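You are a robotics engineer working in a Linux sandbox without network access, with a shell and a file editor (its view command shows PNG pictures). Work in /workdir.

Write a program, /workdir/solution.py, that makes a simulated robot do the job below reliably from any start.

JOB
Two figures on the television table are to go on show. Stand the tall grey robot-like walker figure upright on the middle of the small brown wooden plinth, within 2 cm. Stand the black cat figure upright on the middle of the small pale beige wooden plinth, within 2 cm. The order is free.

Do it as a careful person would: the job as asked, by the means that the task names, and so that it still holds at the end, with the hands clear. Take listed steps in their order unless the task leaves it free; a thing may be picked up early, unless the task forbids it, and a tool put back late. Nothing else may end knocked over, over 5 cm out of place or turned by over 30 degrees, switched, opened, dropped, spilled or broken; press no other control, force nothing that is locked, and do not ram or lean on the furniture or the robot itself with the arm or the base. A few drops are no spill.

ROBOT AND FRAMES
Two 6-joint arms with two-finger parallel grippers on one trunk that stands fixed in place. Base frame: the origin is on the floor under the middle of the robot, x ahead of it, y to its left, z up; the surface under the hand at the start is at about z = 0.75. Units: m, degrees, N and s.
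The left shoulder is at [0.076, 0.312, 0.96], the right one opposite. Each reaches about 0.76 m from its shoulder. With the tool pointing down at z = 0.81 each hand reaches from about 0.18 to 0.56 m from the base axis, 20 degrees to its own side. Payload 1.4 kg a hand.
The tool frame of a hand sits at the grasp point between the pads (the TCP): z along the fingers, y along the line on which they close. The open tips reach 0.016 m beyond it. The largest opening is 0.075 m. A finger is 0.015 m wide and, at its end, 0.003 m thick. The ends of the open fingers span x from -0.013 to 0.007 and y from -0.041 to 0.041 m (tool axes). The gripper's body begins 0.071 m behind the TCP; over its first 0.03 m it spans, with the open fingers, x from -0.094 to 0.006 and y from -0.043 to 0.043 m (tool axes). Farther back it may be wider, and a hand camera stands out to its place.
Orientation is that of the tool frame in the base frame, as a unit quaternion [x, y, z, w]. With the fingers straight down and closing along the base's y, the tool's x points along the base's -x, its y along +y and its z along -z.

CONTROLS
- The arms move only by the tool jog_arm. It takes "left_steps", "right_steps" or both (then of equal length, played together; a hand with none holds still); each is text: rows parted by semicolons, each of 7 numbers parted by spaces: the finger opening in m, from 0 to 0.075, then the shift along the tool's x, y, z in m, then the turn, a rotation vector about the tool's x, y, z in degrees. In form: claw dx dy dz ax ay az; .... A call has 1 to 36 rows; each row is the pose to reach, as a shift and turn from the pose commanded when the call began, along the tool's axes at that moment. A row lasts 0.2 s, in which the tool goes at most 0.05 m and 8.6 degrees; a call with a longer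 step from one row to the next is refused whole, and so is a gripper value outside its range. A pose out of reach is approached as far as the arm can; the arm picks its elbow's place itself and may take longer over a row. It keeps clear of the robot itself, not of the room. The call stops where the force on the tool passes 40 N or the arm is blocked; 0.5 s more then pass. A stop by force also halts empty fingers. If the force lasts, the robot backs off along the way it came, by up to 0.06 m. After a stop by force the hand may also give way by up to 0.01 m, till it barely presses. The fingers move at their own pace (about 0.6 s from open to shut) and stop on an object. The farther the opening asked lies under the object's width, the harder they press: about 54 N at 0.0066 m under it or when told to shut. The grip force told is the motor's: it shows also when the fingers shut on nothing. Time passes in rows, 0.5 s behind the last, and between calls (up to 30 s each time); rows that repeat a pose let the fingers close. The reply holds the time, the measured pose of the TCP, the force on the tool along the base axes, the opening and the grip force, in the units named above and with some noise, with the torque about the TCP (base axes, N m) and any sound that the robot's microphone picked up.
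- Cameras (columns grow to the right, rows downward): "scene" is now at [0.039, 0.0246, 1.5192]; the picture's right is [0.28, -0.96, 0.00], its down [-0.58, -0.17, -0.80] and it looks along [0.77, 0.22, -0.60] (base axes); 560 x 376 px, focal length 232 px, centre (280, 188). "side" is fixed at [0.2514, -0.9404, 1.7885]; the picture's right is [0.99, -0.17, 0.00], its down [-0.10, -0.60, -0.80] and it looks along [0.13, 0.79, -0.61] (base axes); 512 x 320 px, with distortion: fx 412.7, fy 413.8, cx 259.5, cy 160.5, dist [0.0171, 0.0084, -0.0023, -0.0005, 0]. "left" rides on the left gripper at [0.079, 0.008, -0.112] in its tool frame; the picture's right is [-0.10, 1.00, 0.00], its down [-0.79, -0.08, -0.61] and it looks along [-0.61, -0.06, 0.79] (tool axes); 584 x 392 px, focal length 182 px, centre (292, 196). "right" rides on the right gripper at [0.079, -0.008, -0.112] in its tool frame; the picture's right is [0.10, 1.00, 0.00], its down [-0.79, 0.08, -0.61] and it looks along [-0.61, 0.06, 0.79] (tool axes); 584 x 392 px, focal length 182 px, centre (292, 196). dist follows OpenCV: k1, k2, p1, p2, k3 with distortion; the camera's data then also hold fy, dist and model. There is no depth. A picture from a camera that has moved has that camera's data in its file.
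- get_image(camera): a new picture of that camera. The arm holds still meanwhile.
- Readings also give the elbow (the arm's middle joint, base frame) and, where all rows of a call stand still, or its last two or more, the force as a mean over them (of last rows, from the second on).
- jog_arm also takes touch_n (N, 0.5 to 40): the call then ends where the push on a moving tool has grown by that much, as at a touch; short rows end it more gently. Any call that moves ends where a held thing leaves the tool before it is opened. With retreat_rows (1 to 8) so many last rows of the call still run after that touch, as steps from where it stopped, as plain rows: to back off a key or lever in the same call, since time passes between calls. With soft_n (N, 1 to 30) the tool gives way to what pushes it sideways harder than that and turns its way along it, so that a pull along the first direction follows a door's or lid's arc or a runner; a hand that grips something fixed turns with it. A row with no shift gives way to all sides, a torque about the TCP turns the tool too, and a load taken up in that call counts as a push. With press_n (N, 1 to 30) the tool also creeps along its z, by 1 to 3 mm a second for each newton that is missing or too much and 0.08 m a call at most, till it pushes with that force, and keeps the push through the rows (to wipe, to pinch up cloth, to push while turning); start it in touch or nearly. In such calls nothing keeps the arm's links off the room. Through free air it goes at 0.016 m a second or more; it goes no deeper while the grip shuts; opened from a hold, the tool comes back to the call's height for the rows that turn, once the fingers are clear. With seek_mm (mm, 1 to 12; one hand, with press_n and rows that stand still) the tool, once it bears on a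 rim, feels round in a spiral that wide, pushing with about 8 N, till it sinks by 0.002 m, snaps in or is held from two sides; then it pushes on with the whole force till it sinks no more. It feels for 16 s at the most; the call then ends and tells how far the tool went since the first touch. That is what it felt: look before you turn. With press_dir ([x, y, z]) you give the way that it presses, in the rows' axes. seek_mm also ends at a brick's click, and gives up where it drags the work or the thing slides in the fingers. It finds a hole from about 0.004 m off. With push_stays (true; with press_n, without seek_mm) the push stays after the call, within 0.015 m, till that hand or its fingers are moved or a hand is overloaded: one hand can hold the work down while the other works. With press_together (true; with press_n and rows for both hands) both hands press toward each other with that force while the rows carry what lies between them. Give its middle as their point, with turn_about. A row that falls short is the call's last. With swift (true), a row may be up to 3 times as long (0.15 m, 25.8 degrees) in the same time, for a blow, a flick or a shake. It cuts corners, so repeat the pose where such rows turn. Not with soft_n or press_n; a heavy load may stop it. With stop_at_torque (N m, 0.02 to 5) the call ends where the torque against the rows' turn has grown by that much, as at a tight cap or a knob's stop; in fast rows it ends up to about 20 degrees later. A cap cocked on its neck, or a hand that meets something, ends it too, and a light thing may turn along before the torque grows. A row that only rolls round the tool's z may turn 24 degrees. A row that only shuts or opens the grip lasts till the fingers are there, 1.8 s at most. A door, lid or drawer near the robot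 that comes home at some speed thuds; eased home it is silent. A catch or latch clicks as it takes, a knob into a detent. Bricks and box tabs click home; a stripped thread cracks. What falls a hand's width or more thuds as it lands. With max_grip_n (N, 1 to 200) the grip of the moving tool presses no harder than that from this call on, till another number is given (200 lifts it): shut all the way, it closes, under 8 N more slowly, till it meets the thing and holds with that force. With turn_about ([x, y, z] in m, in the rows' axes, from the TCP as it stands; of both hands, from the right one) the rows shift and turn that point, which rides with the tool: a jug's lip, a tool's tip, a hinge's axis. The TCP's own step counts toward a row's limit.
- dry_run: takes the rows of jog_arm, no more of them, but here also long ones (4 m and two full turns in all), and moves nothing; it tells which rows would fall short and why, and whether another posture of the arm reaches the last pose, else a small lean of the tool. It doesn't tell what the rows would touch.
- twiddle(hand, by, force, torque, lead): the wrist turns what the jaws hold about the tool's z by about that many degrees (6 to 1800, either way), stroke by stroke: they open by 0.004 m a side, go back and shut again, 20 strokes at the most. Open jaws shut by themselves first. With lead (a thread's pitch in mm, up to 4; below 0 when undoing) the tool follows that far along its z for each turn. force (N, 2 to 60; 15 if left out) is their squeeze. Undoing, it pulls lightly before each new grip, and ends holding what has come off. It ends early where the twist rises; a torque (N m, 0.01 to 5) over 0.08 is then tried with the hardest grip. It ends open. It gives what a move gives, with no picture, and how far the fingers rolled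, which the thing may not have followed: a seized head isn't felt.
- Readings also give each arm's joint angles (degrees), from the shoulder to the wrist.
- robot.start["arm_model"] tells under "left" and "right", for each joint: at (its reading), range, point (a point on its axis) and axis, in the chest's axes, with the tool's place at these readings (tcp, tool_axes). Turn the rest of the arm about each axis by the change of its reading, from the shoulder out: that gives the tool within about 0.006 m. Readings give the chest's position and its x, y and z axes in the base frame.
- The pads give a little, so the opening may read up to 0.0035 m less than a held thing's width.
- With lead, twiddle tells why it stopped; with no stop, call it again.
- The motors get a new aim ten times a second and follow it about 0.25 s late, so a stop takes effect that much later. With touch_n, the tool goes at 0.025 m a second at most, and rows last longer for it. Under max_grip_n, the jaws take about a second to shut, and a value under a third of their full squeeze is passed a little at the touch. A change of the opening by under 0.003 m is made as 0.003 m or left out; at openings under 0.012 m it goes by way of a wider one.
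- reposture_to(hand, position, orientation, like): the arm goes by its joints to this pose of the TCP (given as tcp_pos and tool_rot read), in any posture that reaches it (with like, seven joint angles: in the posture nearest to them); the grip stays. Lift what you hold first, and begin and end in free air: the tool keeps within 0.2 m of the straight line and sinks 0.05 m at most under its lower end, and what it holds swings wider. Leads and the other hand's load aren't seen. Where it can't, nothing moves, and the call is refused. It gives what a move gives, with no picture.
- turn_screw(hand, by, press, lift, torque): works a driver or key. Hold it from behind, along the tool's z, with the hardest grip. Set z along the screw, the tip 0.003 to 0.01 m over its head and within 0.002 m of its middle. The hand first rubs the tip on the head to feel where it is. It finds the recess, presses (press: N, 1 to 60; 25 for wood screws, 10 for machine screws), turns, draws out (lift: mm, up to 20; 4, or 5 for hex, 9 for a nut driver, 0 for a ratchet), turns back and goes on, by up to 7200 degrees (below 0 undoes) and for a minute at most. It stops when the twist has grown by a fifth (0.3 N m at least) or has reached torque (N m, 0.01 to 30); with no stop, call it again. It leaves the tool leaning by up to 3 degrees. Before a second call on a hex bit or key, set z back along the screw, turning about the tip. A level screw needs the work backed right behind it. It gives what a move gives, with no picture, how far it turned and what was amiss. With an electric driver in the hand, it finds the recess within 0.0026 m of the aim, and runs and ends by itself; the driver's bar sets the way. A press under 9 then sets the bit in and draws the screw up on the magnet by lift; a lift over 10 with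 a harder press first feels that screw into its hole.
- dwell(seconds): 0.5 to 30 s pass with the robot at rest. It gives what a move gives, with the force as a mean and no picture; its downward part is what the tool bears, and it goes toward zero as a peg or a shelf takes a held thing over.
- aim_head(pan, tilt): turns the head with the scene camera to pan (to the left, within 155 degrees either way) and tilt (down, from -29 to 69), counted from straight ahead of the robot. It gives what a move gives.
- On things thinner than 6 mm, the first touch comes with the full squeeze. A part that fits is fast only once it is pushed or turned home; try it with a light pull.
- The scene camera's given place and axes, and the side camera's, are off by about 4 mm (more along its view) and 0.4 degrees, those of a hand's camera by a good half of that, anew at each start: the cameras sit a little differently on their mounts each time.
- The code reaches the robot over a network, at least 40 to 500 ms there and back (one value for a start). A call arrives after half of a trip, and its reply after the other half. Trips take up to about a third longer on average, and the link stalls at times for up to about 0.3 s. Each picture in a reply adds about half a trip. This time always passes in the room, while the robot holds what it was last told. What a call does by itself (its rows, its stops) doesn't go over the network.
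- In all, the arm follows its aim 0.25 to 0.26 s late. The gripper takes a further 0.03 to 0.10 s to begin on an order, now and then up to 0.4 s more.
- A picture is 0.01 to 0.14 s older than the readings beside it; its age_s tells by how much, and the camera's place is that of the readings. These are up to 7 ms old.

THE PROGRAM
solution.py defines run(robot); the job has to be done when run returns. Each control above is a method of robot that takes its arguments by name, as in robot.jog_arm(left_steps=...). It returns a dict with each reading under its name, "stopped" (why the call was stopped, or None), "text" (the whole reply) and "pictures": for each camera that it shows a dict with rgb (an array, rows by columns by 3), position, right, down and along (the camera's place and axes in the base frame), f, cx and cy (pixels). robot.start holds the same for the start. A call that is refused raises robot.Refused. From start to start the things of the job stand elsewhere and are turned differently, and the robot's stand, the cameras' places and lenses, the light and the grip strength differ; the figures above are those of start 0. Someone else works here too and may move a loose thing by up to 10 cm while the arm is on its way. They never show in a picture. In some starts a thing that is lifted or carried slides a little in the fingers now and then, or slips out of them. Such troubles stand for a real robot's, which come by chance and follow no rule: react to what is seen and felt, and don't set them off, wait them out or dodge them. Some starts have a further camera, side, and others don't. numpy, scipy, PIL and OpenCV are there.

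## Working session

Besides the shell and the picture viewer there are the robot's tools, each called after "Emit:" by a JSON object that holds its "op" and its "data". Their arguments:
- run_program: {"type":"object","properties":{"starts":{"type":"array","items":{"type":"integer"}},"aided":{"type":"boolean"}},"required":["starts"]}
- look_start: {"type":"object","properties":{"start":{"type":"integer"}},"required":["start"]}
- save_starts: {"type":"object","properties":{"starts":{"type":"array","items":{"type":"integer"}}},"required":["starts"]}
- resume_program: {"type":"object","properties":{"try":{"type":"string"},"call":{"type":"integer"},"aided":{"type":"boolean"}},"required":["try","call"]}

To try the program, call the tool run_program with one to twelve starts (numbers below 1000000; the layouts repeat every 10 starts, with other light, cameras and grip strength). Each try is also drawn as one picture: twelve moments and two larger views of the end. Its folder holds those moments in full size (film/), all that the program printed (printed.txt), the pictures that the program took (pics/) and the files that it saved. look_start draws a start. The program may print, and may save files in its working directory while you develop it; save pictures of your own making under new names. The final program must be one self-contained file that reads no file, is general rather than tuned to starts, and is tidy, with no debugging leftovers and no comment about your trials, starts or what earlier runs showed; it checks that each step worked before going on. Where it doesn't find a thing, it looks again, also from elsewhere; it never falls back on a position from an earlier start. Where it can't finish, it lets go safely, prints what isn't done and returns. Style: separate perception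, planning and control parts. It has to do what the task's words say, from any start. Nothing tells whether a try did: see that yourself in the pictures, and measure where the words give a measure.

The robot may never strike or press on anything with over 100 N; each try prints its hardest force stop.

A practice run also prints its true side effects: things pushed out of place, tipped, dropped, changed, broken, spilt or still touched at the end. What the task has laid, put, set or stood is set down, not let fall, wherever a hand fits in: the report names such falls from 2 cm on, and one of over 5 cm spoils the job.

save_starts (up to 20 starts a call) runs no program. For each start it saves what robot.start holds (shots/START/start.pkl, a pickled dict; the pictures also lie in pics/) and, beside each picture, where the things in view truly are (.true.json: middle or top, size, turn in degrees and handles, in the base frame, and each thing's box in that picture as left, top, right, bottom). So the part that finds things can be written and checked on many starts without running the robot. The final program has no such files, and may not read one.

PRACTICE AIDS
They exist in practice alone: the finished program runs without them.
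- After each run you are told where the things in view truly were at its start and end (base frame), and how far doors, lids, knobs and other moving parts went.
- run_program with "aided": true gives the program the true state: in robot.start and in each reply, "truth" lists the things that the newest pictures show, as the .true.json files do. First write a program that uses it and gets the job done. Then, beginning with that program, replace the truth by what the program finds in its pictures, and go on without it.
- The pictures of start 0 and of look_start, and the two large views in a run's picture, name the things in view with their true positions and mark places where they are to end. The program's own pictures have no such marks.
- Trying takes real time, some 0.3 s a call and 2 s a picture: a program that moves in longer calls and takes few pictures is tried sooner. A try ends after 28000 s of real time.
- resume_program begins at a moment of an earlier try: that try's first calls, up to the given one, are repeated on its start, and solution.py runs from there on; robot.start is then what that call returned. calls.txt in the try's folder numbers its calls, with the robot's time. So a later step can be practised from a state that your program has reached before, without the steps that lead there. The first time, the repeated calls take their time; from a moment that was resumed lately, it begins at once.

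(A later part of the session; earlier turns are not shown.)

```bash
cd /workdir; cat src/a_head.py src/b_shapes.py src/c_robot.py
```

```text
"""Stand the grey walker on the brown plinth and the black cat on the beige plinth.

Perception fits shape models to the pictures of the head and hand cameras. Planning picks
the order, the hand, the grip and a way clear of the other things. Control closes the loop
round the soft joints. The task part carries the walker by its head and the cat by its neck,
low over the table, checks every step, and takes a new grip if a figure slips.
Lengths are in metres and angles in degrees; a pose is a 4 x 4 matrix in the base frame.
"""
import itertools
from collections import namedtuple

import cv2
import numpy as np
from scipy.spatial import ConvexHull
from scipy.spatial.transform import Rotation

TABLE_Z = 0.955
PLINTH_HEIGHT = 0.022
PLINTH_TOP = TABLE_Z + PLINTH_HEIGHT
UP = np.array([0.0, 0.0, 1.0])
SIDE = {"left": 1, "right": -1}


# ======================================================================================
# Geometry
# ======================================================================================

def turn(axis, degrees):
    c, s = np.cos(np.radians(degrees)), np.sin(np.radians(degrees))
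    return np.array({"x": [[1, 0, 0], [0, c, -s], [0, s, c]],
                     "y": [[c, 0, s], [0, 1, 0], [-s, 0, c]],
                     "z": [[c, -s, 0], [s, c, 0], [0, 0, 1]]}[axis])


def frame(position, rotation=np.eye(3)):
    pose = np.eye(4)
    pose[:3, :3], pose[:3, 3] = rotation, position
    return pose


def place(pose, points):
    return np.asarray(points) @ pose[:3, :3].T + pose[:3, 3]


def shifted(pose, shift):
    return frame(pose[:3, 3] + shift, pose[:3, :3])


def rotation_vector(rotation):
    return Rotation.from_matrix(rotation).as_rotvec(degrees=True)


def heading(vector):
    return np.degrees(np.arctan2(vector[1], vector[0]))


def lean(pose):
    """Angle between a thing's own axis and the vertical."""
    return np.degrees(np.arccos(np.clip(pose[2, 2], -1, 1)))


def apart(a, b):
    """Horizontal distance between two poses."""
    return np.linalg.norm(a[:2, 3] - b[:2, 3])


def levelling(pose):
    """The least rotation that stands a thing upright."""
    return Rotation.align_vectors([UP], [pose[:3, 2]])[0].as_matrix()


def upright(pose, height):
    """A thing stood upright over the same spot, with its foot at this height."""
    return frame([*pose[:2, 3], height], levelling(pose) @ pose[:3, :3])


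def between(a, b, share):
    twist = Rotation.from_rotvec(share * rotation_vector(b[:3, :3] @ a[:3, :3].T), degrees=True)
    return frame(a[:3, 3] + share * (b[:3, 3] - a[:3, 3]), twist.as_matrix() @ a[:3, :3])


def line(a, b, step):
    """Poses from just after a up to b, at most one step apart, where 2 degrees count as 0.01 m."""
    angle = np.linalg.norm(rotation_vector(b[:3, :3] @ a[:3, :3].T))
    count = int(max(np.linalg.norm(b[:3, 3] - a[:3, 3]), angle / 200) / step) + 1
    return [between(a, b, (k + 1) / count) for k in range(count)]


# ======================================================================================
# Shapes of the things: convex parts in millimetres, x to the front, z up from the foot
# ======================================================================================

def ball(count):
    k = np.arange(count) + 0.5
    z, angle = 1 - 2 * k / count, k * np.pi * (3 - np.sqrt(5))
    return np.c_[np.sqrt(1 - z * z) * np.cos(angle), np.sqrt(1 - z * z) * np.sin(angle), z]


def blob(centre, radii, squareness=2):
    points = ball(260)
    return centre + radii * points / np.linalg.norm(points, squareness, axis=1, keepdims=True)


def rod(start, end, start_radius, end_radius):
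    return np.vstack([start + start_radius * ball(60), end + end_radius * ball(60)])


def disc(radius, height):
    angles = np.linspace(0, 2 * np.pi, 48, endpoint=False)
    return np.array([[radius * np.cos(a), radius * np.sin(a), z] for a in angles for z in (0, height)])


def box(length, width, height):
    return np.array(list(itertools.product((-length / 2, length / 2), (-width / 2, width / 2), (0, height))))


def pair(colour, points):
    return [(colour, points), (colour, points * [1, -1, 1])]


def outside(excess):
    return np.linalg.norm(np.maximum(excess, 0), axis=1) + np.minimum(excess.max(1), 0)


Part = namedtuple("Part", "colour points exposed")

# A way to hold a figure: a point in its own frame, where that is to sit in the tool's frame,
# the opening that grips it there, and the slope of the fingers.
Handle = namedtuple("Handle", "point seat squeeze pitch")


def handles(point, seat, squeeze, pitches):
    return [Handle(np.array(point) / 1000, np.array(seat) / 1000, squeeze / 1000, pitch) for pitch in pitches]


class Shape:
    """A thing made of convex parts, the first of which is its foot."""

    def __init__(self, name, parts, least_score, symmetry=360):
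        self.name, self.symmetry, self.least_score = name, symmetry, least_score
        clouds = [points / 1000 for _, points in parts]
        walls = [ConvexHull(cloud).equations for cloud in clouds]
        self.parts = []
        for (colour, _), cloud in zip(parts, clouds):
            buried = [(cloud @ wall[:, :3].T + wall[:, 3]).max(1) < -0.001 for wall in walls]
            self.parts.append(Part(colour, cloud, ~np.any(buried, axis=0)))
        points = np.vstack(clouds)
        self.height = points[:, 2].max()
        self.radius = np.hypot(points[:, 0], points[:, 1]).max()
        self.hull = points[ConvexHull(points).vertices]

    def distance(self, points):
        """Signed distance of points, given in its own frame, from the box that holds it."""
        low, high = self.hull.min(0), self.hull.max(0)
        return outside(np.maximum(low - points, points - high))


class Figure(Shape):
    """A shape with a weight, and with handles to carry it by, best first."""

    def __init__(self, name, parts, least_score, weight, handles):
        super().__init__(name, parts, least_score)
        self.weight, self.handles = weight, handles
        self.spheres = np.array([[0, 0, z, self.radius] for z in np.linspace(0.05, self.height - 0.06, 3)]
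                                + [[x, y, 0.01, 0.01] for x, y, _ in disc(0.032, 0)[::12]] + [[0, 0, 0.01, 0.01]])

    def distance(self, points):
        """Signed distance of points, given in its own frame, from the cylinder that holds it."""
        x, y, z = points.T
        return outside(np.c_[np.hypot(x, y) - self.radius, np.maximum(-z, z - self.height)])


CAT = Figure("cat", [
    ("wood", disc(37, 5.5)),
    ("black", blob([-6, 0, 37], [26, 25, 35])),
    ("black", blob([5, 0, 79], [20, 20, 32])),
    ("black", blob([11, 0, 119], [22, 25, 21])),
    *pair("black", rod([7, 13, 130], [8, 16.5, 153], 7, 1)),
    *pair("yellow", blob([29, 12, 124], [3.5, 5, 5.5])),
    *pair("black", blob([31, 5.5, 109], [5, 7, 5])),
    *pair("white", rod([33, 12, 109], [30, 35, 110], 1.5, 4)),
    *pair("black", blob([20, 10, 37.5], [8, 8, 31])),
    *pair("black", blob([25, 10.5, 11.5], [10, 7.5, 6.5])),
    *pair("black", blob([1, 20, 22], [20, 9.5, 16])),
    ("black", rod([-27, 2, 13], [-32, 27, 24], 4.5, 4.5)),
    ("black", rod([-29, 27, 25], [-21, 35, 55], 4.5, 4.5)),
    ("black", rod([-21, 35, 55], [-16, 35, 77], 4, 4))],
    least_score=1.1, weight=1.7,
    handles=handles([6, 0, 94], [-3, 0, -7], 29, (25, 32, 20)) + handles([11, 0, 119], [-7, 0, -6], 36, (10, 3)))

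WALKER = Figure("walker", [
    ("black", disc(40, 4)),
    *pair("taupe", blob([11, 17, 11], [17, 10, 6])),
    ("grey", blob([0, 0, 55.5], [21, 33.5, 42.5], 3)),
    ("grey", blob([0, 0, 124], [17.5, 27, 30], 4)),
    *pair("grey", blob([0, 37, 120], [8.5, 7, 31])),
    *pair("grey", blob([0, 38, 62], [8, 7.5, 27], 2.5)),
    ("taupe", blob([0, 0, 170.5], [17.3, 17.3, 17.5], 3)),
    ("yellow", blob([19, 0, 175], [4.5, 12, 3.5], 3))],
    least_score=1.35, weight=3.5, handles=handles([0, 0, 170.5], [-2, 0, -6], 27, (12, 6, 0, 20, -6)))

BROWN_PLINTH = Shape("brown plinth", [("brown", box(50, 50, 22))], 1.7, symmetry=90)
BEIGE_PLINTH = Shape("beige plinth", [("beige", box(50, 50, 22))], 1.8, symmetry=90)
LOUDSPEAKER = Shape("loudspeaker", [("black", box(160, 140, 204))], 1.4, symmetry=180)
CARD = Shape("tent card", [("grey", box(36, 55, 47) * np.tile([[1, 1, 1], [0.05, 1, 1]], (4, 1)))], 2.2, symmetry=180)
PLINTH_OF = {WALKER: BROWN_PLINTH, CAT: BEIGE_PLINTH}


def without(things, *shapes):
    """`things` maps shapes to their poses."""
    return {shape: pose for shape, pose in things.items() if shape not in shapes}


# ======================================================================================
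# Shape and kinematics of the arms
# ======================================================================================

UPPER_ARM, FOREARM, WRIST = np.array([0, 0, 0.264]), np.array([0.245, 0, 0.06]), np.array([0.074, 0, 0])
WRIST_TO_TCP = np.array([0.044, 0, 0.1663])
LOWEST, HIGHEST = np.array([-146, -86, 20, -87, 4, -116]), np.array([171, 116, 172, 87, 176, 116])
OPEN = 0.075

# Spheres (x, y, z, radius) in the tool frame: open fingers, body, camera boom and camera.
HAND_SPHERES = np.array(
    [[x, side * y, z, radius] for side in (1, -1) for x, y, z, radius in
     [(-0.002, 0.04, 0.008, 0.009), (-0.008, 0.044, -0.016, 0.015), (-0.012, 0.05, -0.048, 0.022),
      (-0.05, 0.05, -0.052, 0.026), (-0.02, 0.03, -0.08, 0.028), (-0.068, 0.03, -0.08, 0.028)]]
    + [[-0.044, 0, -0.12, 0.034], [-0.044, 0, -0.166, 0.038], [-0.11, 0, -0.166, 0.04],
       [0.005, 0, -0.13, 0.014], [0.03, 0, -0.128, 0.014], [0.055, 0, -0.126, 0.014], [0.0875, 0, -0.123, 0.024]])


def shoulder(hand):
    return np.array([0.06, 0.3 * SIDE[hand], 0.96])


def tool_rotation(azimuth, pitch):
    """Fingers pointing along `azimuth` and down by `pitch`, closing horizontally."""
    return turn("z", azimuth) @ turn("y", 90 + pitch)


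def linkage(hand, joints):
    """The tool's pose, and the places of the shoulder, the elbow and the two wrist joints."""
    swing = turn("z", -SIDE[hand] * joints[0])
    points, pitch = [shoulder(hand) + 0.02 * swing[:, 0]], 0
    for link, bend in ((UPPER_ARM, joints[1]), (FOREARM, joints[2] - 90), (WRIST, joints[3])):
        pitch += bend
        points.append(points[-1] + swing @ turn("y", pitch) @ link)
    rotation = (swing @ turn("y", pitch) @ turn("z", SIDE[hand] * (joints[4] - 90))
                @ turn("x", -SIDE[hand] * joints[5]) @ turn("y", 90))
    return frame(points[-1] + rotation @ WRIST_TO_TCP, rotation), np.array(points)


def forward(hand, joints):
    return linkage(hand, joints)[0]


def inverse(hand, pose):
    """Elbow-up joint angles that give this tool pose, or None if it is out of reach."""
    wrist = place(pose, -WRIST_TO_TCP) - shoulder(hand)
    swing = heading(wrist)
    rotation, wrist = turn("z", -swing) @ pose[:3, :3], turn("z", -swing) @ wrist
    pitch = np.degrees(np.arctan2(-rotation[2, 2], rotation[0, 2]))
    yaw = np.degrees(np.arcsin(np.clip(rotation[1, 2], -1, 1)))
    rolled = (turn("y", pitch) @ turn("z", yaw)).T @ rotation @ turn("y", -90)
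    out, _, up = wrist - [0.02, 0, 0] - turn("y", pitch) @ WRIST
    span, upper, fore = np.hypot(out, up), np.linalg.norm(UPPER_ARM), np.linalg.norm(FOREARM)
    if not 0.1 < span < upper + fore:
        return None
    rise = np.arctan2(up, out) + np.arccos((upper ** 2 + span ** 2 - fore ** 2) / (2 * upper * span))
    slope = np.arctan2(FOREARM[2], FOREARM[0]) - np.arctan2(up - upper * np.sin(rise), out - upper * np.cos(rise))
    rise, slope, side = np.degrees(rise), np.degrees(slope), SIDE[hand]
    joints = np.array([-side * swing, 90 - rise, slope + rise, pitch - slope, 90 + side * yaw,
                       -side * heading(rolled[1:, 1])])
    return joints if ((joints > LOWEST) & (joints < HIGHEST)).all() else None


def moved_spheres(pose, spheres):
    return np.c_[place(pose, spheres[:, :3]), spheres[:, 3]]


def arm_spheres(hand, joints):
    """Spheres that cover the arm from the elbow on, in the base frame."""
    pose, points = linkage(hand, joints)
    links = np.vstack([np.linspace(points[1], points[2], 7), points[2:].mean(0)])
    return np.vstack([moved_spheres(pose, HAND_SPHERES), np.c_[links, np.full(len(links), 0.04)]])


def arm_screens(hand, joints):
    """Convex point sets that cover the arm as a camera sees it from outside."""
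    points = linkage(hand, joints)[1]
    upper_arm = np.vstack([points[0] + 0.04 * ball(20), points[1] + 0.055 * ball(20)])
    return [sphere[:3] + (sphere[3] + 0.004) * ball(30) for sphere in arm_spheres(hand, joints)] + [upper_arm]


def finger_screens(pose, gap):
    """Convex point sets that cover the gripper as its own camera sees it."""
    finger = np.array([[0.008, -0.001, 0.018], [-0.008, -0.001, 0.018], [0.008, 0.005, 0.018],
                       [0.012, -0.001, -0.05], [0.012, 0.034, -0.06], [-0.07, -0.001, -0.06]]) + [0, gap / 2, 0]
    body = np.array(list(itertools.product((-0.094, 0.008), (-0.07, 0.07), (-0.1, -0.05))))
    return [place(pose, points) for points in (finger, finger * [1, -1, 1], body)]
```

```bash
cd /workdir; cat src/d_perception.py
```

```text
# ======================================================================================
# Perception: evidence in a picture, and the poses of the things that explain it
# ======================================================================================

# Each colour: ranges of the green level, of log(red / green) and of log(green / blue).
COLOURS = {
    "black": ((14, 100), (-0.15, 0.15), (-0.15, 0.13)),
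    "grey": ((85, 300), (-0.12, 0.10), (-0.12, 0.10)),
    "taupe": ((30, 170), (-0.05, 0.22), (-0.03, 0.22)),
    "white": ((90, 300), (-0.15, 0.20), (-0.15, 0.25)),
    "yellow": ((80, 300), (-0.20, 0.35), (0.30, 2.50)),
    "wood": ((42, 170), (0.20, 0.52), (0.18, 0.60)),
    "brown": ((32, 135), (0.21, 0.68), (0.13, 0.62)),
    "beige": ((80, 300), (-0.08, 0.32), (0.11, 0.75)),
}
SHADED_COLOURS = {**COLOURS, "grey": ((32, 300), (-0.12, 0.08), (-0.12, 0.08))}  # as seen from low down
SMALL_MARKS = ("yellow", "white")
DIRECTIONS = 12
LAYER = {colour: DIRECTIONS + k for k, colour in enumerate(COLOURS)}
GRAIN = DIRECTIONS + len(COLOURS)
BACKGROUND, HIDDEN = 254, 255

Template = namedtuple("Template", "points layers weights shown")
Sighting = namedtuple("Sighting", "pose score shown")


def band(value, low, high, softness):
    return np.clip(np.minimum(value - low, high - value) / softness + 0.5, 0, 1)


def colour_layers(image, colours):
    """How well each pixel matches each colour, once the camera's cast is taken out."""
    logs = np.log(image + 8)
    level, warm, yellow = image[..., 1], logs[..., 0] - logs[..., 1], logs[..., 1] - logs[..., 2]
    neutral = (level > 35) & (level < 215) & (np.abs(warm) < 0.25) & (np.abs(yellow) < 0.2)
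    if neutral.sum() > 500:
        warm = warm - np.percentile(warm[neutral], 20)
        yellow = yellow - np.percentile(yellow[neutral], 20)
    return [band(np.log(level + 1), np.log(levels[0]), np.log(levels[1]), 0.4)
            * band(warm, *warms, 0.12) * band(yellow, *yellows, 0.12)
            for levels, warms, yellows in colours.values()]


def edge_layers(image):
    """Contrast across each direction, and last the contrast across any."""
    scale = 8 * (cv2.GaussianBlur(image, (0, 0), 2.5) + 12)
    dx, dy = cv2.Sobel(image, -1, 1, 0) / scale, cv2.Sobel(image, -1, 0, 1) / scale
    xx, xy, yy = (dx * dx).mean(2), (dx * dy).mean(2), (dy * dy).mean(2)
    strength = np.log1p(np.sqrt(xx + yy) / 0.03)
    cos, sin = (xx - yy) / (xx + yy + 1e-6), 2 * xy / (xx + yy + 1e-6)
    angles = np.linspace(0, 2 * np.pi, DIRECTIONS, endpoint=False)
    return [strength * np.maximum(0, cos * np.cos(a) + sin * np.sin(a)) for a in angles], strength


class View:
    """One picture with its camera. `screens` are convex point sets of the robot that hide things."""

    def __init__(self, picture, screens=(), colours=COLOURS):
        self.eye = np.array(picture["position"], float)
        self.axes = np.array([picture["right"], picture["down"], picture["along"]], float)
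        self.focal, self.centre = picture["f"], np.array([picture["cx"], picture["cy"]]) - 0.5
        self.rows, self.columns = picture["rgb"].shape[:2]
        image = picture["rgb"].astype(np.float32)
        if "dist" in picture:
            lens, ideal = (np.array([[self.focal, 0, self.centre[0]], [0, fy, self.centre[1]], [0, 0, 1]])
                           for fy in (picture["fy"], self.focal))
            image = cv2.undistort(image, lens, np.array(picture["dist"]), None, ideal)
        image = cv2.GaussianBlur(image, (0, 0), 0.6)
        edges, grain = edge_layers(image)
        self._layers = {0: np.array(edges + colour_layers(image, colours) + [grain], np.float32)}
        self.screened = np.zeros((2 * self.rows, 2 * self.columns), np.uint8)
        for points in screens:
            if ((points - self.eye) @ self.axes[2]).min() > 0.01:
                self._paint(self.screened, cv2.convexHull(self.pixels(points).astype(np.float32))[:, 0], 1)

    def pixels(self, points):
        local = (points - self.eye) @ self.axes.T
        return self.centre + self.focal * local[..., :2] / np.maximum(local[..., 2:], 0.01)

    def rays(self, pixels):
        """Directions through pixels, scaled to a depth of one."""
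        return np.c_[(pixels - self.centre) / self.focal, np.ones(len(pixels))] @ self.axes

    def layers(self, blur):
        if blur not in self._layers:
            self._layers[blur] = np.array([cv2.GaussianBlur(layer, (0, 0), blur) for layer in self._layers[0]])
        return self._layers[blur]

    @staticmethod
    def _paint(labels, outline, label):
        cv2.fillConvexPoly(labels, np.round((2 * outline + 0.5) * 16).astype(np.int32), label, shift=4)

    def _label_at(self, labels, pixels):
        inside = ((pixels > 2) & (pixels < [self.columns - 3, self.rows - 3])).all(1)
        column, row = np.round(2 * pixels * inside[:, None] + 0.5).astype(int).T
        return np.where(inside, labels[row, column], HIDDEN)

    def template(self, shape, pose, others=None, samples=150, screens=True):
        """Points of a thing at about this pose, each with the evidence that it should show."""
        drawn = []
        for thing, at in [(shape, pose)] + [item for item in (others or {}).items() if item[0] is not shape]:
            foot_seen_from_above = (self.eye - at[:3, 3]) @ at[:3, 2] > 0
            for k, part in enumerate(thing.parts):
                points = place(at, part.points)
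                pixels = self.pixels(points)
                rim = cv2.convexHull(pixels.astype(np.float32), returnPoints=False)[:, 0]
                distance = np.linalg.norm(points.mean(0) - self.eye) + 0.04 * (k == 0 and foot_seen_from_above)
                if thing is shape or ((points - self.eye) @ self.axes[2]).min() > 0.01:
                    drawn.append((distance, k if thing is shape else HIDDEN, rim, pixels[rim]))
        labels = np.full(self.screened.shape, BACKGROUND, np.uint8)
        for _, label, _, outline in sorted(drawn, key=lambda item: -item[0]):
            self._paint(labels, outline, label)
        if screens:
            labels[self.screened > 0] = HIDDEN

        whole = cv2.convexHull(self.pixels(place(pose, shape.hull)).astype(np.float32))[:, 0]
        low, high = np.maximum(whole.min(0), 0), np.minimum(whole.max(0), [self.columns, self.rows])
        if (high - low < 4).any():
            return None
        spacing = max(1.0, np.sqrt(np.prod(high - low) / (2 * samples)))
        to_own = np.linalg.inv(pose)
        depths = np.array([(place(pose, part.points.mean(0)) - self.eye) @ self.axes[2] for part in shape.parts])
        colours = np.array([LAYER[part.colour] for part in shape.parts])

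        def lifted(pixels, depth):
            return place(to_own, self.eye + self.rays(pixels) * np.reshape(depth, (-1, 1)))

        edges, rings, rim_count = [], [], 0
        for _, k, rim, outline in (item for item in drawn if item[1] != HIDDEN):
            part, sides = shape.parts[k], np.roll(outline, -1, 0) - outline
            lengths = np.linalg.norm(sides, axis=1) + 1e-9
            way = np.arange(0, lengths.sum(), spacing)
            side = np.searchsorted(np.cumsum(lengths), way, "right")
            share = ((way - np.cumsum(lengths)[side]) / lengths[side] + 1)[:, None]
            pixels = outline[side] + share * sides[side]
            start, end = rim[side], np.roll(rim, -1)[side]
            points = part.points[start] + share * (part.points[end] - part.points[start])
            normals = np.c_[sides[side, 1], -sides[side, 0]] / lengths[side, None]
            inner, outer = (self._label_at(labels, pixels + d * normals) for d in (-0.7, 1.2))
            exposed = part.exposed[start] & part.exposed[end]
            rim_count += (exposed & ((inner == k) | (inner == HIDDEN))).sum()
            kept = exposed & (inner == k) & (outer != HIDDEN)
            direction = np.round(np.arctan2(normals[:, 1], normals[:, 0]) / np.pi * DIRECTIONS) % DIRECTIONS
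            crease = np.append(colours, -1)[np.minimum(outer, len(colours))] == colours[k]
            edges.append(np.c_[points, direction, np.where(crease, 0.35, 1.0)][kept])
            beyond = pixels + (1.5 + spacing / 2) * normals
            kept &= self._label_at(labels, beyond) == BACKGROUND
            depth = (place(pose, points[kept]) - self.eye) @ self.axes[2]
            rings.append(np.c_[lifted(beyond[kept], depth), np.tile([colours[k], 1.0], (kept.sum(), 1))])
        edges, rings = np.vstack(edges), np.vstack(rings)

        grid = np.stack(np.meshgrid(*(np.arange(a, b, spacing) for a, b in zip(low, high))), -1).reshape(-1, 2)
        owner = self._label_at(labels, grid)
        grid, owner = grid[owner < BACKGROUND], owner[owner < BACKGROUND]
        if len(edges) < 15 or len(grid) < 15:
            return None
        mark = np.isin(colours[owner], [LAYER[colour] for colour in SMALL_MARKS])
        fill = np.c_[lifted(grid, depths[owner]), colours[owner], np.where(mark, 3.0, 1.0)]
        core = np.all([self._label_at(labels, grid + d) == owner for d in 2 * np.r_[np.eye(2), -np.eye(2)]], axis=0)
        smooth = np.c_[fill[core, :3], np.tile([GRAIN, 1.0], (core.sum(), 1))]

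        groups = [(edges, 1.0), (fill, 1.0), (rings, -0.6), (smooth, -0.4)]
        rows = np.vstack([rows * [1, 1, 1, 1, weight / rows[:, 4].sum()] for rows, weight in groups if len(rows)])
        return Template(rows[:, :3], rows[:, 3], rows[:, 4], len(edges) / rim_count)

    def scores(self, template, positions, rotations, blur):
        """How well the picture bears out the template at each of many poses."""
        turned = np.swapaxes(self.axes @ rotations, -1, -2).astype(np.float32)
        origins = ((positions - self.eye) @ self.axes.T).astype(np.float32)
        local = template.points.astype(np.float32) @ turned + origins[:, None]
        zoom = np.float32(self.focal) / np.maximum(local[..., 2], np.float32(0.01))
        columns = np.clip(local[..., 0] * zoom + np.float32(self.centre[0]), 0, self.columns - 1)
        rows = np.clip(local[..., 1] * zoom + np.float32(self.centre[1]), 0, self.rows - 1)
        rows += (template.layers * self.rows).astype(np.float32)
        values = cv2.remap(self.layers(blur).reshape(-1, self.columns), columns, rows, cv2.INTER_LINEAR)
        return values @ template.weights.astype(np.float32)


def fit(view, shape, guess, doubt, blurs, others=None, pivot=None, spin=20.0, draws=500):
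    """The best pose near a guess, by the cross-entropy method, or None if nothing of it shows.

    `doubt` holds the standard deviations of a shift and of a turn about `pivot`, along and about
    the base axes; `spin` is that of a turn of the thing about its own axis.
    """
    pivot = guess[:3, 3] if pivot is None else pivot
    scale = np.r_[doubt, spin]

    def poses(steps):
        steps = steps * scale
        swing = Rotation.from_rotvec(steps[:, 3:6], degrees=True).as_matrix()
        own = Rotation.from_rotvec(steps[:, 6:] * UP, degrees=True).as_matrix()
        return pivot + swing @ (guess[:3, 3] - pivot) + steps[:, :3], swing @ guess[:3, :3] @ own

    random = np.random.default_rng(0)
    mean, spread, pose = np.zeros(7), np.eye(7), guess
    for blur in blurs:
        template = view.template(shape, pose, others)
        if template is None:
            return None
        for _ in range(5):
            steps = random.multivariate_normal(mean, spread, draws)
            merit = view.scores(template, *poses(steps), blur) - 0.005 * (steps ** 2).sum(1)
            best = steps[np.argsort(-merit)[:draws // 12]]
            mean, spread = best.mean(0), 1.3 * np.cov(best.T) + 0.1 * spread
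        spread = 2 * spread + 0.003 * np.eye(7)
        pose = frame(*(item[0] for item in poses(mean[None])))
    return rate(view, shape, pose, others)


def rate(view, shape, pose, others=None):
    """The sighting of a thing at exactly this pose."""
    template = view.template(shape, pose, others)
    if template is None:
        return None
    filling = template._replace(weights=np.maximum(template.weights, 0) * (template.layers >= DIRECTIONS))
    score, colour = (view.scores(t, pose[None, :3, 3], pose[:3, :3], 0)[0] for t in (template, filling))
    return Sighting(pose, float(score * min(1, 0.3 + 1.5 * colour)), template.shown)


def find_close_up(view, figure, guesses, pivot, shift, swing):
    """The pose of a figure in a hand's picture, or None. It has to fit the better the farther it is from
    the guesses, of which the first is the likeliest."""
    head = [0, 0, 0.8 * figure.height]

    def merit(seen):
        if seen is None:
            return -np.inf
        return seen.score - min(8 * np.linalg.norm(place(seen.pose, head) - place(guess, head)) + 0.08 * (k > 0)
                                for k, guess in enumerate(guesses))

    def best_from(starts):
        return max((fit(view, figure, start, np.repeat([shift, swing], 3), (4, 2, 1, 0), pivot=pivot, spin=8)
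                    for start in starts), key=merit)

    offsets = [k * 0.012 * view.axes[0] for k in range(-2, 3)] + [0.015 * UP, -0.015 * UP]
    seen = best_from([shifted(guesses[0], offset) for offset in offsets] + guesses[1:])
    if seen:
        seen = max(seen, best_from(seen.pose @ frame([0, 0, 0], turn("z", yaw)) for yaw in (0, 12, -12)), key=merit)
    return seen.pose if merit(seen) > 0.8 * figure.least_score else None


def reconciled(pose, close_up, point):
    """A figure's pose as the head's camera last saw it, drawn along if the hand has found it elsewhere."""
    offset = (place(close_up, point) - place(pose, point)) * [1, 1, 0]
    return shifted(pose, offset * (1 - 0.015 / max(np.linalg.norm(offset), 0.015)))


def find_in_fingers(view, figure, pose, tool):
    """The pose of a held figure: the expected one, unless it has clearly slid. None if it doesn't show."""
    still = fit(view, figure, pose, [0.0007] * 3 + [0.4] * 3, (0,), pivot=tool[:3, 3], spin=1)
    score = still.score if still else 0
    if score > figure.least_score + 0.1:
        return pose
    swings = [tool @ frame([0, 0, 0], turn(axis, angle)) @ np.linalg.inv(tool)
              for axis, angle in (("y", 0), ("y", 14), ("y", -14), ("z", 12), ("z", -12))]
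    guesses = [pose] + [swing @ shifted(pose, -drop * UP) for drop in (0.02, 0.038) for swing in swings]
    slid = find_close_up(view, figure, guesses, tool[:3, 3], 0.003, 2)
    if slid is None:
        return pose if score > 0.8 * figure.least_score else None
    return slid if rate(view, figure, slid).score > score + 0.6 else pose


def search(view, shape, area, height, others=None, candidates=4):
    """Sightings, best first, of a thing standing at `height` within area = (x0, x1, y0, y1)."""
    lines = [np.arange(low, high, 0.006) for low, high in (area[:2], area[2:])]
    peaks = []
    for xs, ys in itertools.product(*(np.array_split(values, len(values) // 44 + 1) for values in lines)):
        positions = np.stack(np.meshgrid(xs, ys, [height]), -1).reshape(-1, 3)
        for yaw in np.arange(0, shape.symmetry, 30):
            template = view.template(shape, frame(positions.mean(0), turn("z", yaw)), samples=60, screens=False)
            if template is not None:
                scores = view.scores(template, positions, turn("z", yaw), 1)
                peaks += [(scores[k], yaw, positions[k]) for k in np.argsort(-scores)[:40]]
    spots, tried = [], []
    for _, yaw, position in sorted(peaks, key=lambda peak: -peak[0]):
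        near = [other for other, spot in tried if np.linalg.norm(spot - position) < 0.03]
        if not near and len(spots) < candidates:
            spots.append(position)
        elif not (np.linalg.norm(spots[0] - position) < 0.02 and len(near) < 3
                  and all(45 < (yaw - other) % 360 < shape.symmetry - 45 for other in near)):
            continue
        tried.append((yaw, position))
    found = [fit(view, shape, frame(position, turn("z", yaw)), [0.01, 0.01, 0, 0, 0, 0], (1, 0), others, draws=200)
             for yaw, position in tried]
    return sorted((seen for seen in found if seen), key=lambda seen: -seen.score)


def around(pose, distance):
    x, y = pose[:2, 3]
    return x - distance, x + distance, y - distance, y + distance


def find(view, shape, area, others):
    """The sighting of a thing that stands free on the table within the area, or None."""
    for seen in search(view, shape, area, TABLE_Z, others):
        free = all(apart(seen.pose, pose) > max(0.04, 0.7 * thing.radius) or pose[2, 3] > TABLE_Z + 0.015
                   for thing, pose in others.items())
        if seen.score > shape.least_score and seen.shown > 0.3 and free:
            return seen
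    return None


def find_again(view, shape, pose, others):
    """The pose of a thing that stood at `pose`: that one while it is hidden, None if it is gone."""
    there = rate(view, shape, pose, others)
    quality, shown = (there.score / shape.least_score, there.shown) if there else (0, 0)
    if quality > 1.2 and shown > 0.5:
        return pose
    found = find(view, shape, around(pose, 0.12), others)
    if found:
        sure = found.shown > 0.8 or apart(found.pose, pose) > (0.025 if quality > 0.6 else 0.01)
        return found.pose if sure else pose
    return None if shown > 0.3 and quality < 0.5 * shown else pose


def find_carried(view, figure, pose, others, widely):
    """The pose of a carried figure, at the height where it is expected, or None if it doesn't show."""
    offsets = (-0.016, 0, 0.016) if widely else (0,)
    found = [fit(view, figure, shifted(pose, [x, y, 0]), [0.005, 0.005, 0, 1.5, 1.5, 0], (1, 0), others, spin=5)
             for x, y in itertools.product(offsets, offsets)]
    found = [seen for seen in found if seen and seen.score > 0.7 * figure.least_score and seen.shown > 0.12]
    return max(found, key=lambda seen: seen.score - 15 * apart(seen.pose, pose)).pose if found else None


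def find_leaning(view, figure, plinth, others):
    """The pose of a figure that leans with its foot on the edge of this plinth, if it does."""
    standing = search(view, figure, around(plinth, 0.12), TABLE_Z, others, candidates=1)
    if not standing:
        return None
    half = np.array([0, 0, figure.height / 2])
    middle = place(standing[0].pose, half) + 0.008 * UP
    away = turn("z", heading(middle - plinth[:3, 3]))
    rotations = [away @ turn("y", 22) @ turn("z", yaw) for yaw in range(0, 360, 40)]
    found = [fit(view, figure, frame(middle - rotation @ half, rotation), [0.01, 0.01, 0.001, 6, 6, 0], (2, 1, 0),
                 others, pivot=middle, draws=300) for rotation in rotations]
    seen = max((seen for seen in found if seen), key=lambda seen: seen.score, default=None)
    if seen and seen.score > max(figure.least_score, standing[0].score) + 0.15 and lean(seen.pose) > 12:
        return seen.pose
    return None


def find_on_plinth(view, figure, things):
    """The pose of a figure that stands on its plinth, if it does, given where the things were."""
    plinth = things[PLINTH_OF[figure]]
    expected = figure in things and apart(things[figure], plinth) < 0.03
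    for seen in search(view, figure, around(plinth, 0.03), PLINTH_TOP, without(things, figure), candidates=1):
        if seen.score > (0.7 if expected else 1) * figure.least_score and apart(seen.pose, plinth) < 0.03:
            return seen.pose
    return None
```

```bash
cd /workdir; cat src/e_planning.py src/f_control.py
```

```text
# ======================================================================================
# Planning: which figure first, with which hand, and by which way
# ======================================================================================

CARRY_HEIGHT = 0.026        # of a carried figure's foot over the table
HOVER = 0.018               # and over a plinth
EDGE_ZONE = 0.085           # nearer than this to a plinth's middle, a foot may be over its edge
STANDOFF = 0.11             # from where the hand starts towards a figure
ROOMY, TIGHT = 0.04, 0.006  # clearances that cost nothing, and that rule a way out

Grip = namedtuple("Grip", "cost figure hand handle pose")
Carry = namedtuple("Carry", "cost stops")


def park_joints(hand):
    return inverse(hand, frame([0.27, 0.44 * SIDE[hand], 1.22], tool_rotation(34 * SIDE[hand], 35)))


def peering_joints(hand):
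    """With these the hand's camera looks down on the table from its side."""
    return inverse(hand, frame([0.29, 0.2 * SIDE[hand], 1.19], tool_rotation(-24 * SIDE[hand], 46)))


def backed_off(pose, back, up=0.0):
    """The tool's pose drawn back level, and raised."""
    return shifted(pose, up * UP - back * turn("z", heading(pose[:3, 2]))[:, 0])


def gripping_pose(handle, pose, rotation):
    return frame(place(pose, handle.point) - rotation @ handle.seat, rotation)


def clearance(spheres, things):
    gaps = [(shape.distance(place(np.linalg.inv(pose), spheres[:, :3])) - spheres[:, 3]).min()
            for shape, pose in things.items()]
    return min(gaps, default=np.inf)


def tightness(gap):
    return np.inf if gap < TIGHT else 10 * max(0, 1 - gap / ROOMY) ** 2


def posture_cost(hand, joints, things):
    """Grows as the arm gets near a thing or the table, or is nearly stretched."""
    if joints is None:
        return np.inf
    spheres = arm_spheres(hand, joints)
    gap = min(clearance(spheres, things), 2 * ((spheres[:, 2] - spheres[:, 3]).min() - TABLE_Z - 0.018))
    return tightness(gap) + 3 * max(0, 1 - (joints[2] - LOWEST[2]) / 40) ** 2


def way_cost(hand, poses, things):
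    worst = 0
    for pose in poses:
        worst = max(worst, posture_cost(hand, inverse(hand, pose), things))
        if worst == np.inf:
            break
    return worst


def swing_cost(hand, start, end, things):
    return max(posture_cost(hand, joints, things) for joints in np.linspace(start, end, 9))


def hidden(eye, point, spheres):
    """Whether any of the spheres lies on the line from the eye to the point."""
    sight = point - eye
    along = np.clip((spheres[:, :3] - eye) @ sight / (sight @ sight), 0, 1)
    return (np.linalg.norm(eye + along[:, None] * sight - spheres[:, :3], axis=1) < spheres[:, 3] + 0.01).any()


def plan_entry(hand, standoff, things):
    """The cost of the best way between the parked arm and a pose, and the waypoint that it passes."""
    best = np.inf, None
    for back, up in ((0.03, 0.07), (0.05, 0.12), (0, 0.12), (0.09, 0.16), (0.06, 0.03)):
        entry = backed_off(standoff, back, up)
        cost = way_cost(hand, line(standoff, entry, 0.03), things)
        if cost < best[0]:
            cost = max(cost, swing_cost(hand, park_joints(hand), inverse(hand, entry), things))
            best = min(best, (cost, entry), key=lambda item: item[0])
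        if best[0] < 0.1:
            break
    return best


def plan_exit(hand, pose, things):
    """Poses by which the open hand leaves a figure, up to one from which it can swing to its park."""
    near = [shape for shape, at in things.items() if apart(at, pose) < 0.06]
    ways = [backed_off(pose, back, up) for back, up in ((0.08, 0.03), (0.06, 0.06), (0.02, 0.09), (0, 0.05))]
    ways = [way for way in ways if inverse(hand, way) is not None]
    if not ways:
        return []
    clear = min(ways, key=lambda way: round(min(way_cost(hand, line(pose, way, 0.03), without(things, *near)), 99)))
    entry = plan_entry(hand, clear, things)[1]
    return [clear] if entry is None else [clear, entry]


def within_reach(hand, goal):
    """A gripping pose, drawn back towards the finger tips if the arm would be stretched."""
    for back in (0, 0.003, 0.006, 0.009, 0.012):
        joints = inverse(hand, backed_off(goal, back))
        if joints is not None and joints[2] > LOWEST[2] + 17:
            break
    return backed_off(goal, back)


def aligned_grip(grip, seen):
    """The planned grip, set square to the figure as the hand sees it, as far as the arm's reach allows."""
    for share in (1, 0.5, 0):
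        rotation = between(np.eye(4), frame(UP, levelling(seen).T), share)[:3, :3] @ grip.pose[:3, :3]
        goal = gripping_pose(grip.handle, seen, rotation)
        if posture_cost(grip.hand, inverse(grip.hand, goal), {}) < 1:
            break
    return within_reach(grip.hand, goal)


def nearest_plinth(pose, things):
    return min((apart(pose, things[plinth]) for plinth in PLINTH_OF.values() if plinth in things), default=1.0)


def carried(pose, things):
    """A figure upright at this place, low over the table but clear of the plinths."""
    height = np.interp(nearest_plinth(pose, things), [0.09, 0.14], [PLINTH_HEIGHT + HOVER, CARRY_HEIGHT])
    return upright(pose, TABLE_Z + height)


def lifted(hand, pose, things):
    """Where a figure is after the lift, which also draws it in a little."""
    return carried(shifted(pose, 0.015 * turn("z", heading(shoulder(hand) - pose[:3, 3]))[:, 0]), things)


def plan_grips(figure, things, failed):
    """The ways to take a standing figure, best first. Those like a failed one come later."""
    pose, rest, grips = things[figure], without(things, figure), []
    for hand, offset, (rank, handle) in itertools.product(SIDE, (0, 12, -12, 24, -24, 38, -38),
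                                                          enumerate(figure.handles)):
        rotation = tool_rotation(heading(pose[:3, 3] - shoulder(hand)) + offset, handle.pitch)
        grip = gripping_pose(handle, pose, rotation)
        way = [lifted(hand, pose, things) @ np.linalg.inv(pose) @ grip, grip]
        way += line(grip, backed_off(grip, STANDOFF), 0.04)
        cost = way_cost(hand, way, rest) + abs(offset) / 40 + 0.15 * rank
        cost += sum(other.figure is figure and other.pose[:3, 2] @ grip[:3, 2] > 0.99 for other in failed)
        if cost < np.inf:
            grips.append(Grip(cost, figure, hand, handle, grip))
    return sorted(grips, key=lambda grip: grip.cost)


def leg_cost(figure, hand, hold, start, end, things):
    """Cost of carrying a figure straight between two poses; `hold` is its pose in the tool's frame."""
    poses, tool = [carried(pose, things) for pose in line(start, end, 0.025)], np.linalg.inv(hold)
    things = without(things, figure, PLINTH_OF[figure])
    gap = clearance(np.vstack([moved_spheres(pose, figure.spheres) for pose in poses]), things)
    gap = max(gap, TIGHT) if gap > clearance(moved_spheres(start, figure.spheres), things) - 0.001 else gap
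    cost = tightness(gap)
    return cost if cost == np.inf else max(cost, way_cost(hand, [pose @ tool for pose in poses], things))


def stages(start, via, end):
    """Where to pause and look: often, but never with the foot over the plinth's edge, where it couldn't stand."""
    corners = [start, via] if apart(via, end) > EDGE_ZONE else [start]
    distance = apart(corners[-1], end)
    if distance > EDGE_ZONE + 0.015:
        corners.append(between(end, corners[-1], EDGE_ZONE / distance))
    return [pose for a, b in zip(corners, corners[1:]) for pose in line(a, b, 0.058)] + [end]


def plan_carry(figure, hand, hold, start, things, eye):
    """The best poses for a lifted figure to pass, the last one over its plinth, or None."""
    plinth = things[PLINTH_OF[figure]][:3, 3]
    rest, tool = without(things, figure, PLINTH_OF[figure]), np.linalg.inv(hold)
    radial = heading(plinth - shoulder(hand)) - heading((start @ tool)[:3, 2])
    ends = []
    for offset in (0, 15, -15, 30, -30, 45, -45):
        end = carried(frame(plinth, turn("z", radial + offset) @ start[:3, :3]), things)
        down = shifted(end, -HOVER * UP) @ tool
        cost = way_cost(hand, [end @ tool, down] + line(down, backed_off(down, 0.08, 0.04), 0.03), rest)
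        if cost < np.inf:
            spheres = arm_spheres(hand, inverse(hand, down))
            rim = plinth + [[-0.035, 0, 0.03], [-0.01, 0.03, 0.03], [-0.01, -0.03, 0.03]]
            cost += 0.7 * sum(hidden(eye, point, spheres) for point in rim)
            ends.append((cost + abs(offset) / 60, end))
    best = Carry(np.inf, None)
    for end_cost, end in sorted(ends, key=lambda item: item[0])[:3]:
        across = turn("z", heading(end[:3, 3] - start[:3, 3]))[:, 1]
        for aside, share in [(0, 0.5)] + list(itertools.product((0.04, -0.04, 0.08, -0.08, 0.13, -0.13),
                                                                (0.5, 0.2, 0.8))):
            cost = end_cost + 8 * abs(aside)
            via = shifted(between(start, end, share), aside * across)
            if cost < best.cost and (aside == 0 or apart(via, end) > EDGE_ZONE):
                cost += max(leg_cost(figure, hand, hold, *leg, things) for leg in ((start, via), (via, end)))
                best = min(best, Carry(cost, stages(start, via, end)), key=lambda carry: carry.cost)
    return best if best.stops else None


def plan_move(figure, things, eye, failed):
    """The best grip for taking a figure to its plinth, with the cost of the whole move, or None."""
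    best, tried = None, dict.fromkeys(SIDE, 0)
    for grip in plan_grips(figure, things, failed):
        if tried[grip.hand] == 4 or (best and grip.cost > best.cost):
            continue
        cost = grip.cost + plan_entry(grip.hand, backed_off(grip.pose, STANDOFF), things)[0]
        if cost == np.inf:
            continue
        tried[grip.hand] += 1
        hold = np.linalg.inv(grip.pose) @ things[figure]
        carry = plan_carry(figure, grip.hand, hold, lifted(grip.hand, things[figure], things), things, eye)
        if carry and (not best or cost + carry.cost < best.cost):
            best = grip._replace(cost=cost + carry.cost)
    return best


def on_plinth(figure, things):
    """The pose in which a figure is to end."""
    return shifted(things[PLINTH_OF[figure]], PLINTH_HEIGHT * UP)


def plan_next(figures, things, eye, failed):
    """The grip to begin with, such that the figure still to come can be moved as well."""
    options = []
    for figure in figures:
        first = plan_move(figure, things, eye, failed)
        if first:
            later = [plan_move(other, {**things, figure: on_plinth(figure, things)}, eye, failed)
                     for other in figures if other is not figure]
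            options.append((first.cost + sum(move.cost if move else 100 for move in later), first))
    return min(options, key=lambda option: option[0])[1] if options else None


# ======================================================================================
# Control: the link to the robot, and arms that close the loop round their soft joints
# ======================================================================================

DEAD_BAND = np.array([0.2, 0.45, 0.3, 0.35, 0.3, 0.22])  # by which each joint trails its command
GIVE = np.array([0.77, 0.35, 4.4])  # of shoulder, elbow and wrist, in degrees for each newton metre
MOST_LAG = 0.055                    # an arm that creeps along farther behind its command counts as blocked
MOST_ROWS = 36


class Setback(Exception):
    """A step did not work out."""


class Stopped(Setback):
    """The robot ended a move early."""


class Link:
    """The robot and its latest readings."""

    def __init__(self, robot):
        self.robot, self.readings = robot, dict(robot.start)

    def call(self, control, **arguments):
        try:
            reply = getattr(self.robot, control)(**arguments)
        except self.robot.Refused as refusal:
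            raise Setback(f"{control} was refused: {refusal}") from None
        self.readings.update(reply)
        return reply

    def picture(self, camera):
        return self.call("get_image", camera=camera)["pictures"][camera]


class Arm:
    """One arm. Rows count from the commanded pose, so that is kept track of, as the joints' `aim`."""

    def __init__(self, link, hand):
        self.link, self.hand, self.opening, self.load = link, hand, OPEN, 0
        self.aim, self.slack = self.joints, np.zeros(6)

    def _read(self, name):
        return self.link.readings[f"{self.hand}_{name}"]

    @property
    def pose(self):
        return frame(self._read("tcp_pos"), Rotation.from_quat(self._read("tool_rot")).as_matrix())

    @property
    def joints(self):
        solved = inverse(self.hand, self.pose)
        return np.delete(self._read("joint angles"), 2) if solved is None else solved

    @property
    def gap(self):
        return self._read("finger_gap")

    @property
    def holding(self):
        return self.opening + 0.0015 < self.gap < OPEN - 0.01

    @property
    def parked(self):
        return np.abs(self.joints - park_joints(self.hand)).max() < 5

    def _droop(self, joints):
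        """By how much each joint gives way under the load."""
        pose, points = linkage(self.hand, joints)
        levers = (pose[:3, 3] - points[:3]) @ turn("z", -SIDE[self.hand] * joints[0])[:, 0]
        return self.load * np.r_[0, GIVE * levers, 0, 0]

    def _send(self, aims):
        """Command these joint angles one after the other, in rows that are short enough."""
        aims = np.vstack([np.linspace(a, b, len(line(forward(self.hand, a), forward(self.hand, b), 0.035)) + 1)[1:]
                          for a, b in zip([self.aim, *aims], aims)])
        for first in range(0, len(aims), MOST_ROWS):
            batch, origin = aims[first:first + MOST_ROWS], np.linalg.inv(forward(self.hand, self.aim))
            steps = [origin @ forward(self.hand, aim) for aim in batch]
            rows = [[self.opening, *step[:3, 3], *rotation_vector(step[:3, :3])] for step in steps]
            text = ";".join(" ".join(f"{value:.5f}" for value in row) for row in rows)
            reply = self.link.call("jog_arm", **{f"{self.hand}_steps": text})
            self.aim = batch[-1]
            if reply["stopped"] or any("out of reach" in key for key in reply):
                self.aim, self.slack, self.load = self.joints, np.zeros(6), 0
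                raise Stopped(f"the {self.hand} arm didn't get through: {reply['stopped'] or 'out of reach'}")

    def _follow(self, path):
        """Pass these joint angles, with each joint commanded ahead by as much as it trails."""
        last = self.joints
        rest, aims = self.aim - last + self._droop(last) - self.slack, []
        for joints in path:
            moving = np.abs(joints - last) > 0.08
            self.slack = np.where(moving, np.sign(joints - last) * DEAD_BAND, self.slack)
            last = np.where(moving, joints, last)
            aims.append(np.clip(joints + rest - self._droop(joints) + self.slack, LOWEST - 0.7, HIGHEST + 0.7))
        self._send(aims)

    def _straight(self, goal, step):
        path = [inverse(self.hand, pose) for pose in line(self.pose, goal, step)]
        if any(joints is None for joints in path):
            raise Setback(f"the {self.hand} arm can't reach there")
        self._follow(path)

    def swing(self, goal):
        """Go through free air, with all joints turning evenly."""
        poses = [forward(self.hand, joints) for joints in np.linspace(self.joints, goal, 30)]
        count = max(len(line(a, b, 0.001)) for a, b in zip(poses, poses[1:]))
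        self._follow(np.linspace(self.joints, goal, count + 1)[1:])

    def go(self, goal, within=0.002, step=0.012, leg=0.06):
        """Go straight to a pose, in legs between which the sag is made up for, and settle there."""
        for waypoint in line(self.pose, goal, leg):
            self._straight(waypoint, step)
        for _ in range(4):
            here = self.pose[:3, 3]
            error, lag = goal[:3, 3] - here, forward(self.hand, self.aim)[:3, 3] - here
            if np.linalg.norm(error) < within or np.linalg.norm(lag + error) > MOST_LAG:
                break
            self._straight(goal, step)
            propped_up = error[2] < -0.01 and self.pose[2, 3] > here[2] - 0.002
            if propped_up:
                break

    def bear(self, weight):
        """Take up a weight or hand it over, without moving."""
        if weight != self.load:
            before, self.load = self._droop(self.joints), weight
            self._send(np.linspace(self.aim, self.aim + before - self._droop(self.joints), 4)[1:])

    def lower(self, least, most):
        """Go down till what is held stands on something. Tells whether it does."""
        start, behind = self.pose, 0
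        if least > 0.003:
            self._straight(shifted(start, -least * UP), 0.005)
        while start[2, 3] - self.pose[2, 3] < most:
            height = self.pose[2, 3]
            self._straight(frame([*start[:2, 3], height - 0.003], start[:3, :3]), 0.01)
            behind = max(0, behind + 0.002 - (height - self.pose[2, 3]))
            if behind > 0.0045:
                return True
        return False

    def set_fingers(self, opening):
        self.opening = opening
        self._send([self.aim] * 3)

    def release(self):
        """Open the fingers, and rise again if the hand sinks once nothing props it up."""
        pose, self.load = self.pose, 0
        self.set_fingers(OPEN)
        if self.pose[2, 3] < pose[2, 3] - 0.005:
            self.go(shifted(pose, 0.004 * UP), within=0.005)

    def park(self):
        """Swing aside, and there let the commanded pose be known exactly again."""
        if self.pose[2, 3] < TABLE_Z:
            x, y = self.pose[:2, 3]
            self.go(frame([x - 0.03, y, TABLE_Z + 0.065], turn("y", -10) @ self.pose[:3, :3]), 0.02, 0.03)
        joints = park_joints(self.hand)
        self.swing(joints)
        pose = forward(self.hand, joints)
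        self.link.call("reposture_to", hand=self.hand, position=pose[:3, 3].tolist(),
                       orientation=Rotation.from_matrix(pose[:3, :3]).as_quat().tolist(),
                       like=np.insert(joints, 2, 0).tolist())
        self.aim, self.slack = joints, np.zeros(6)
```

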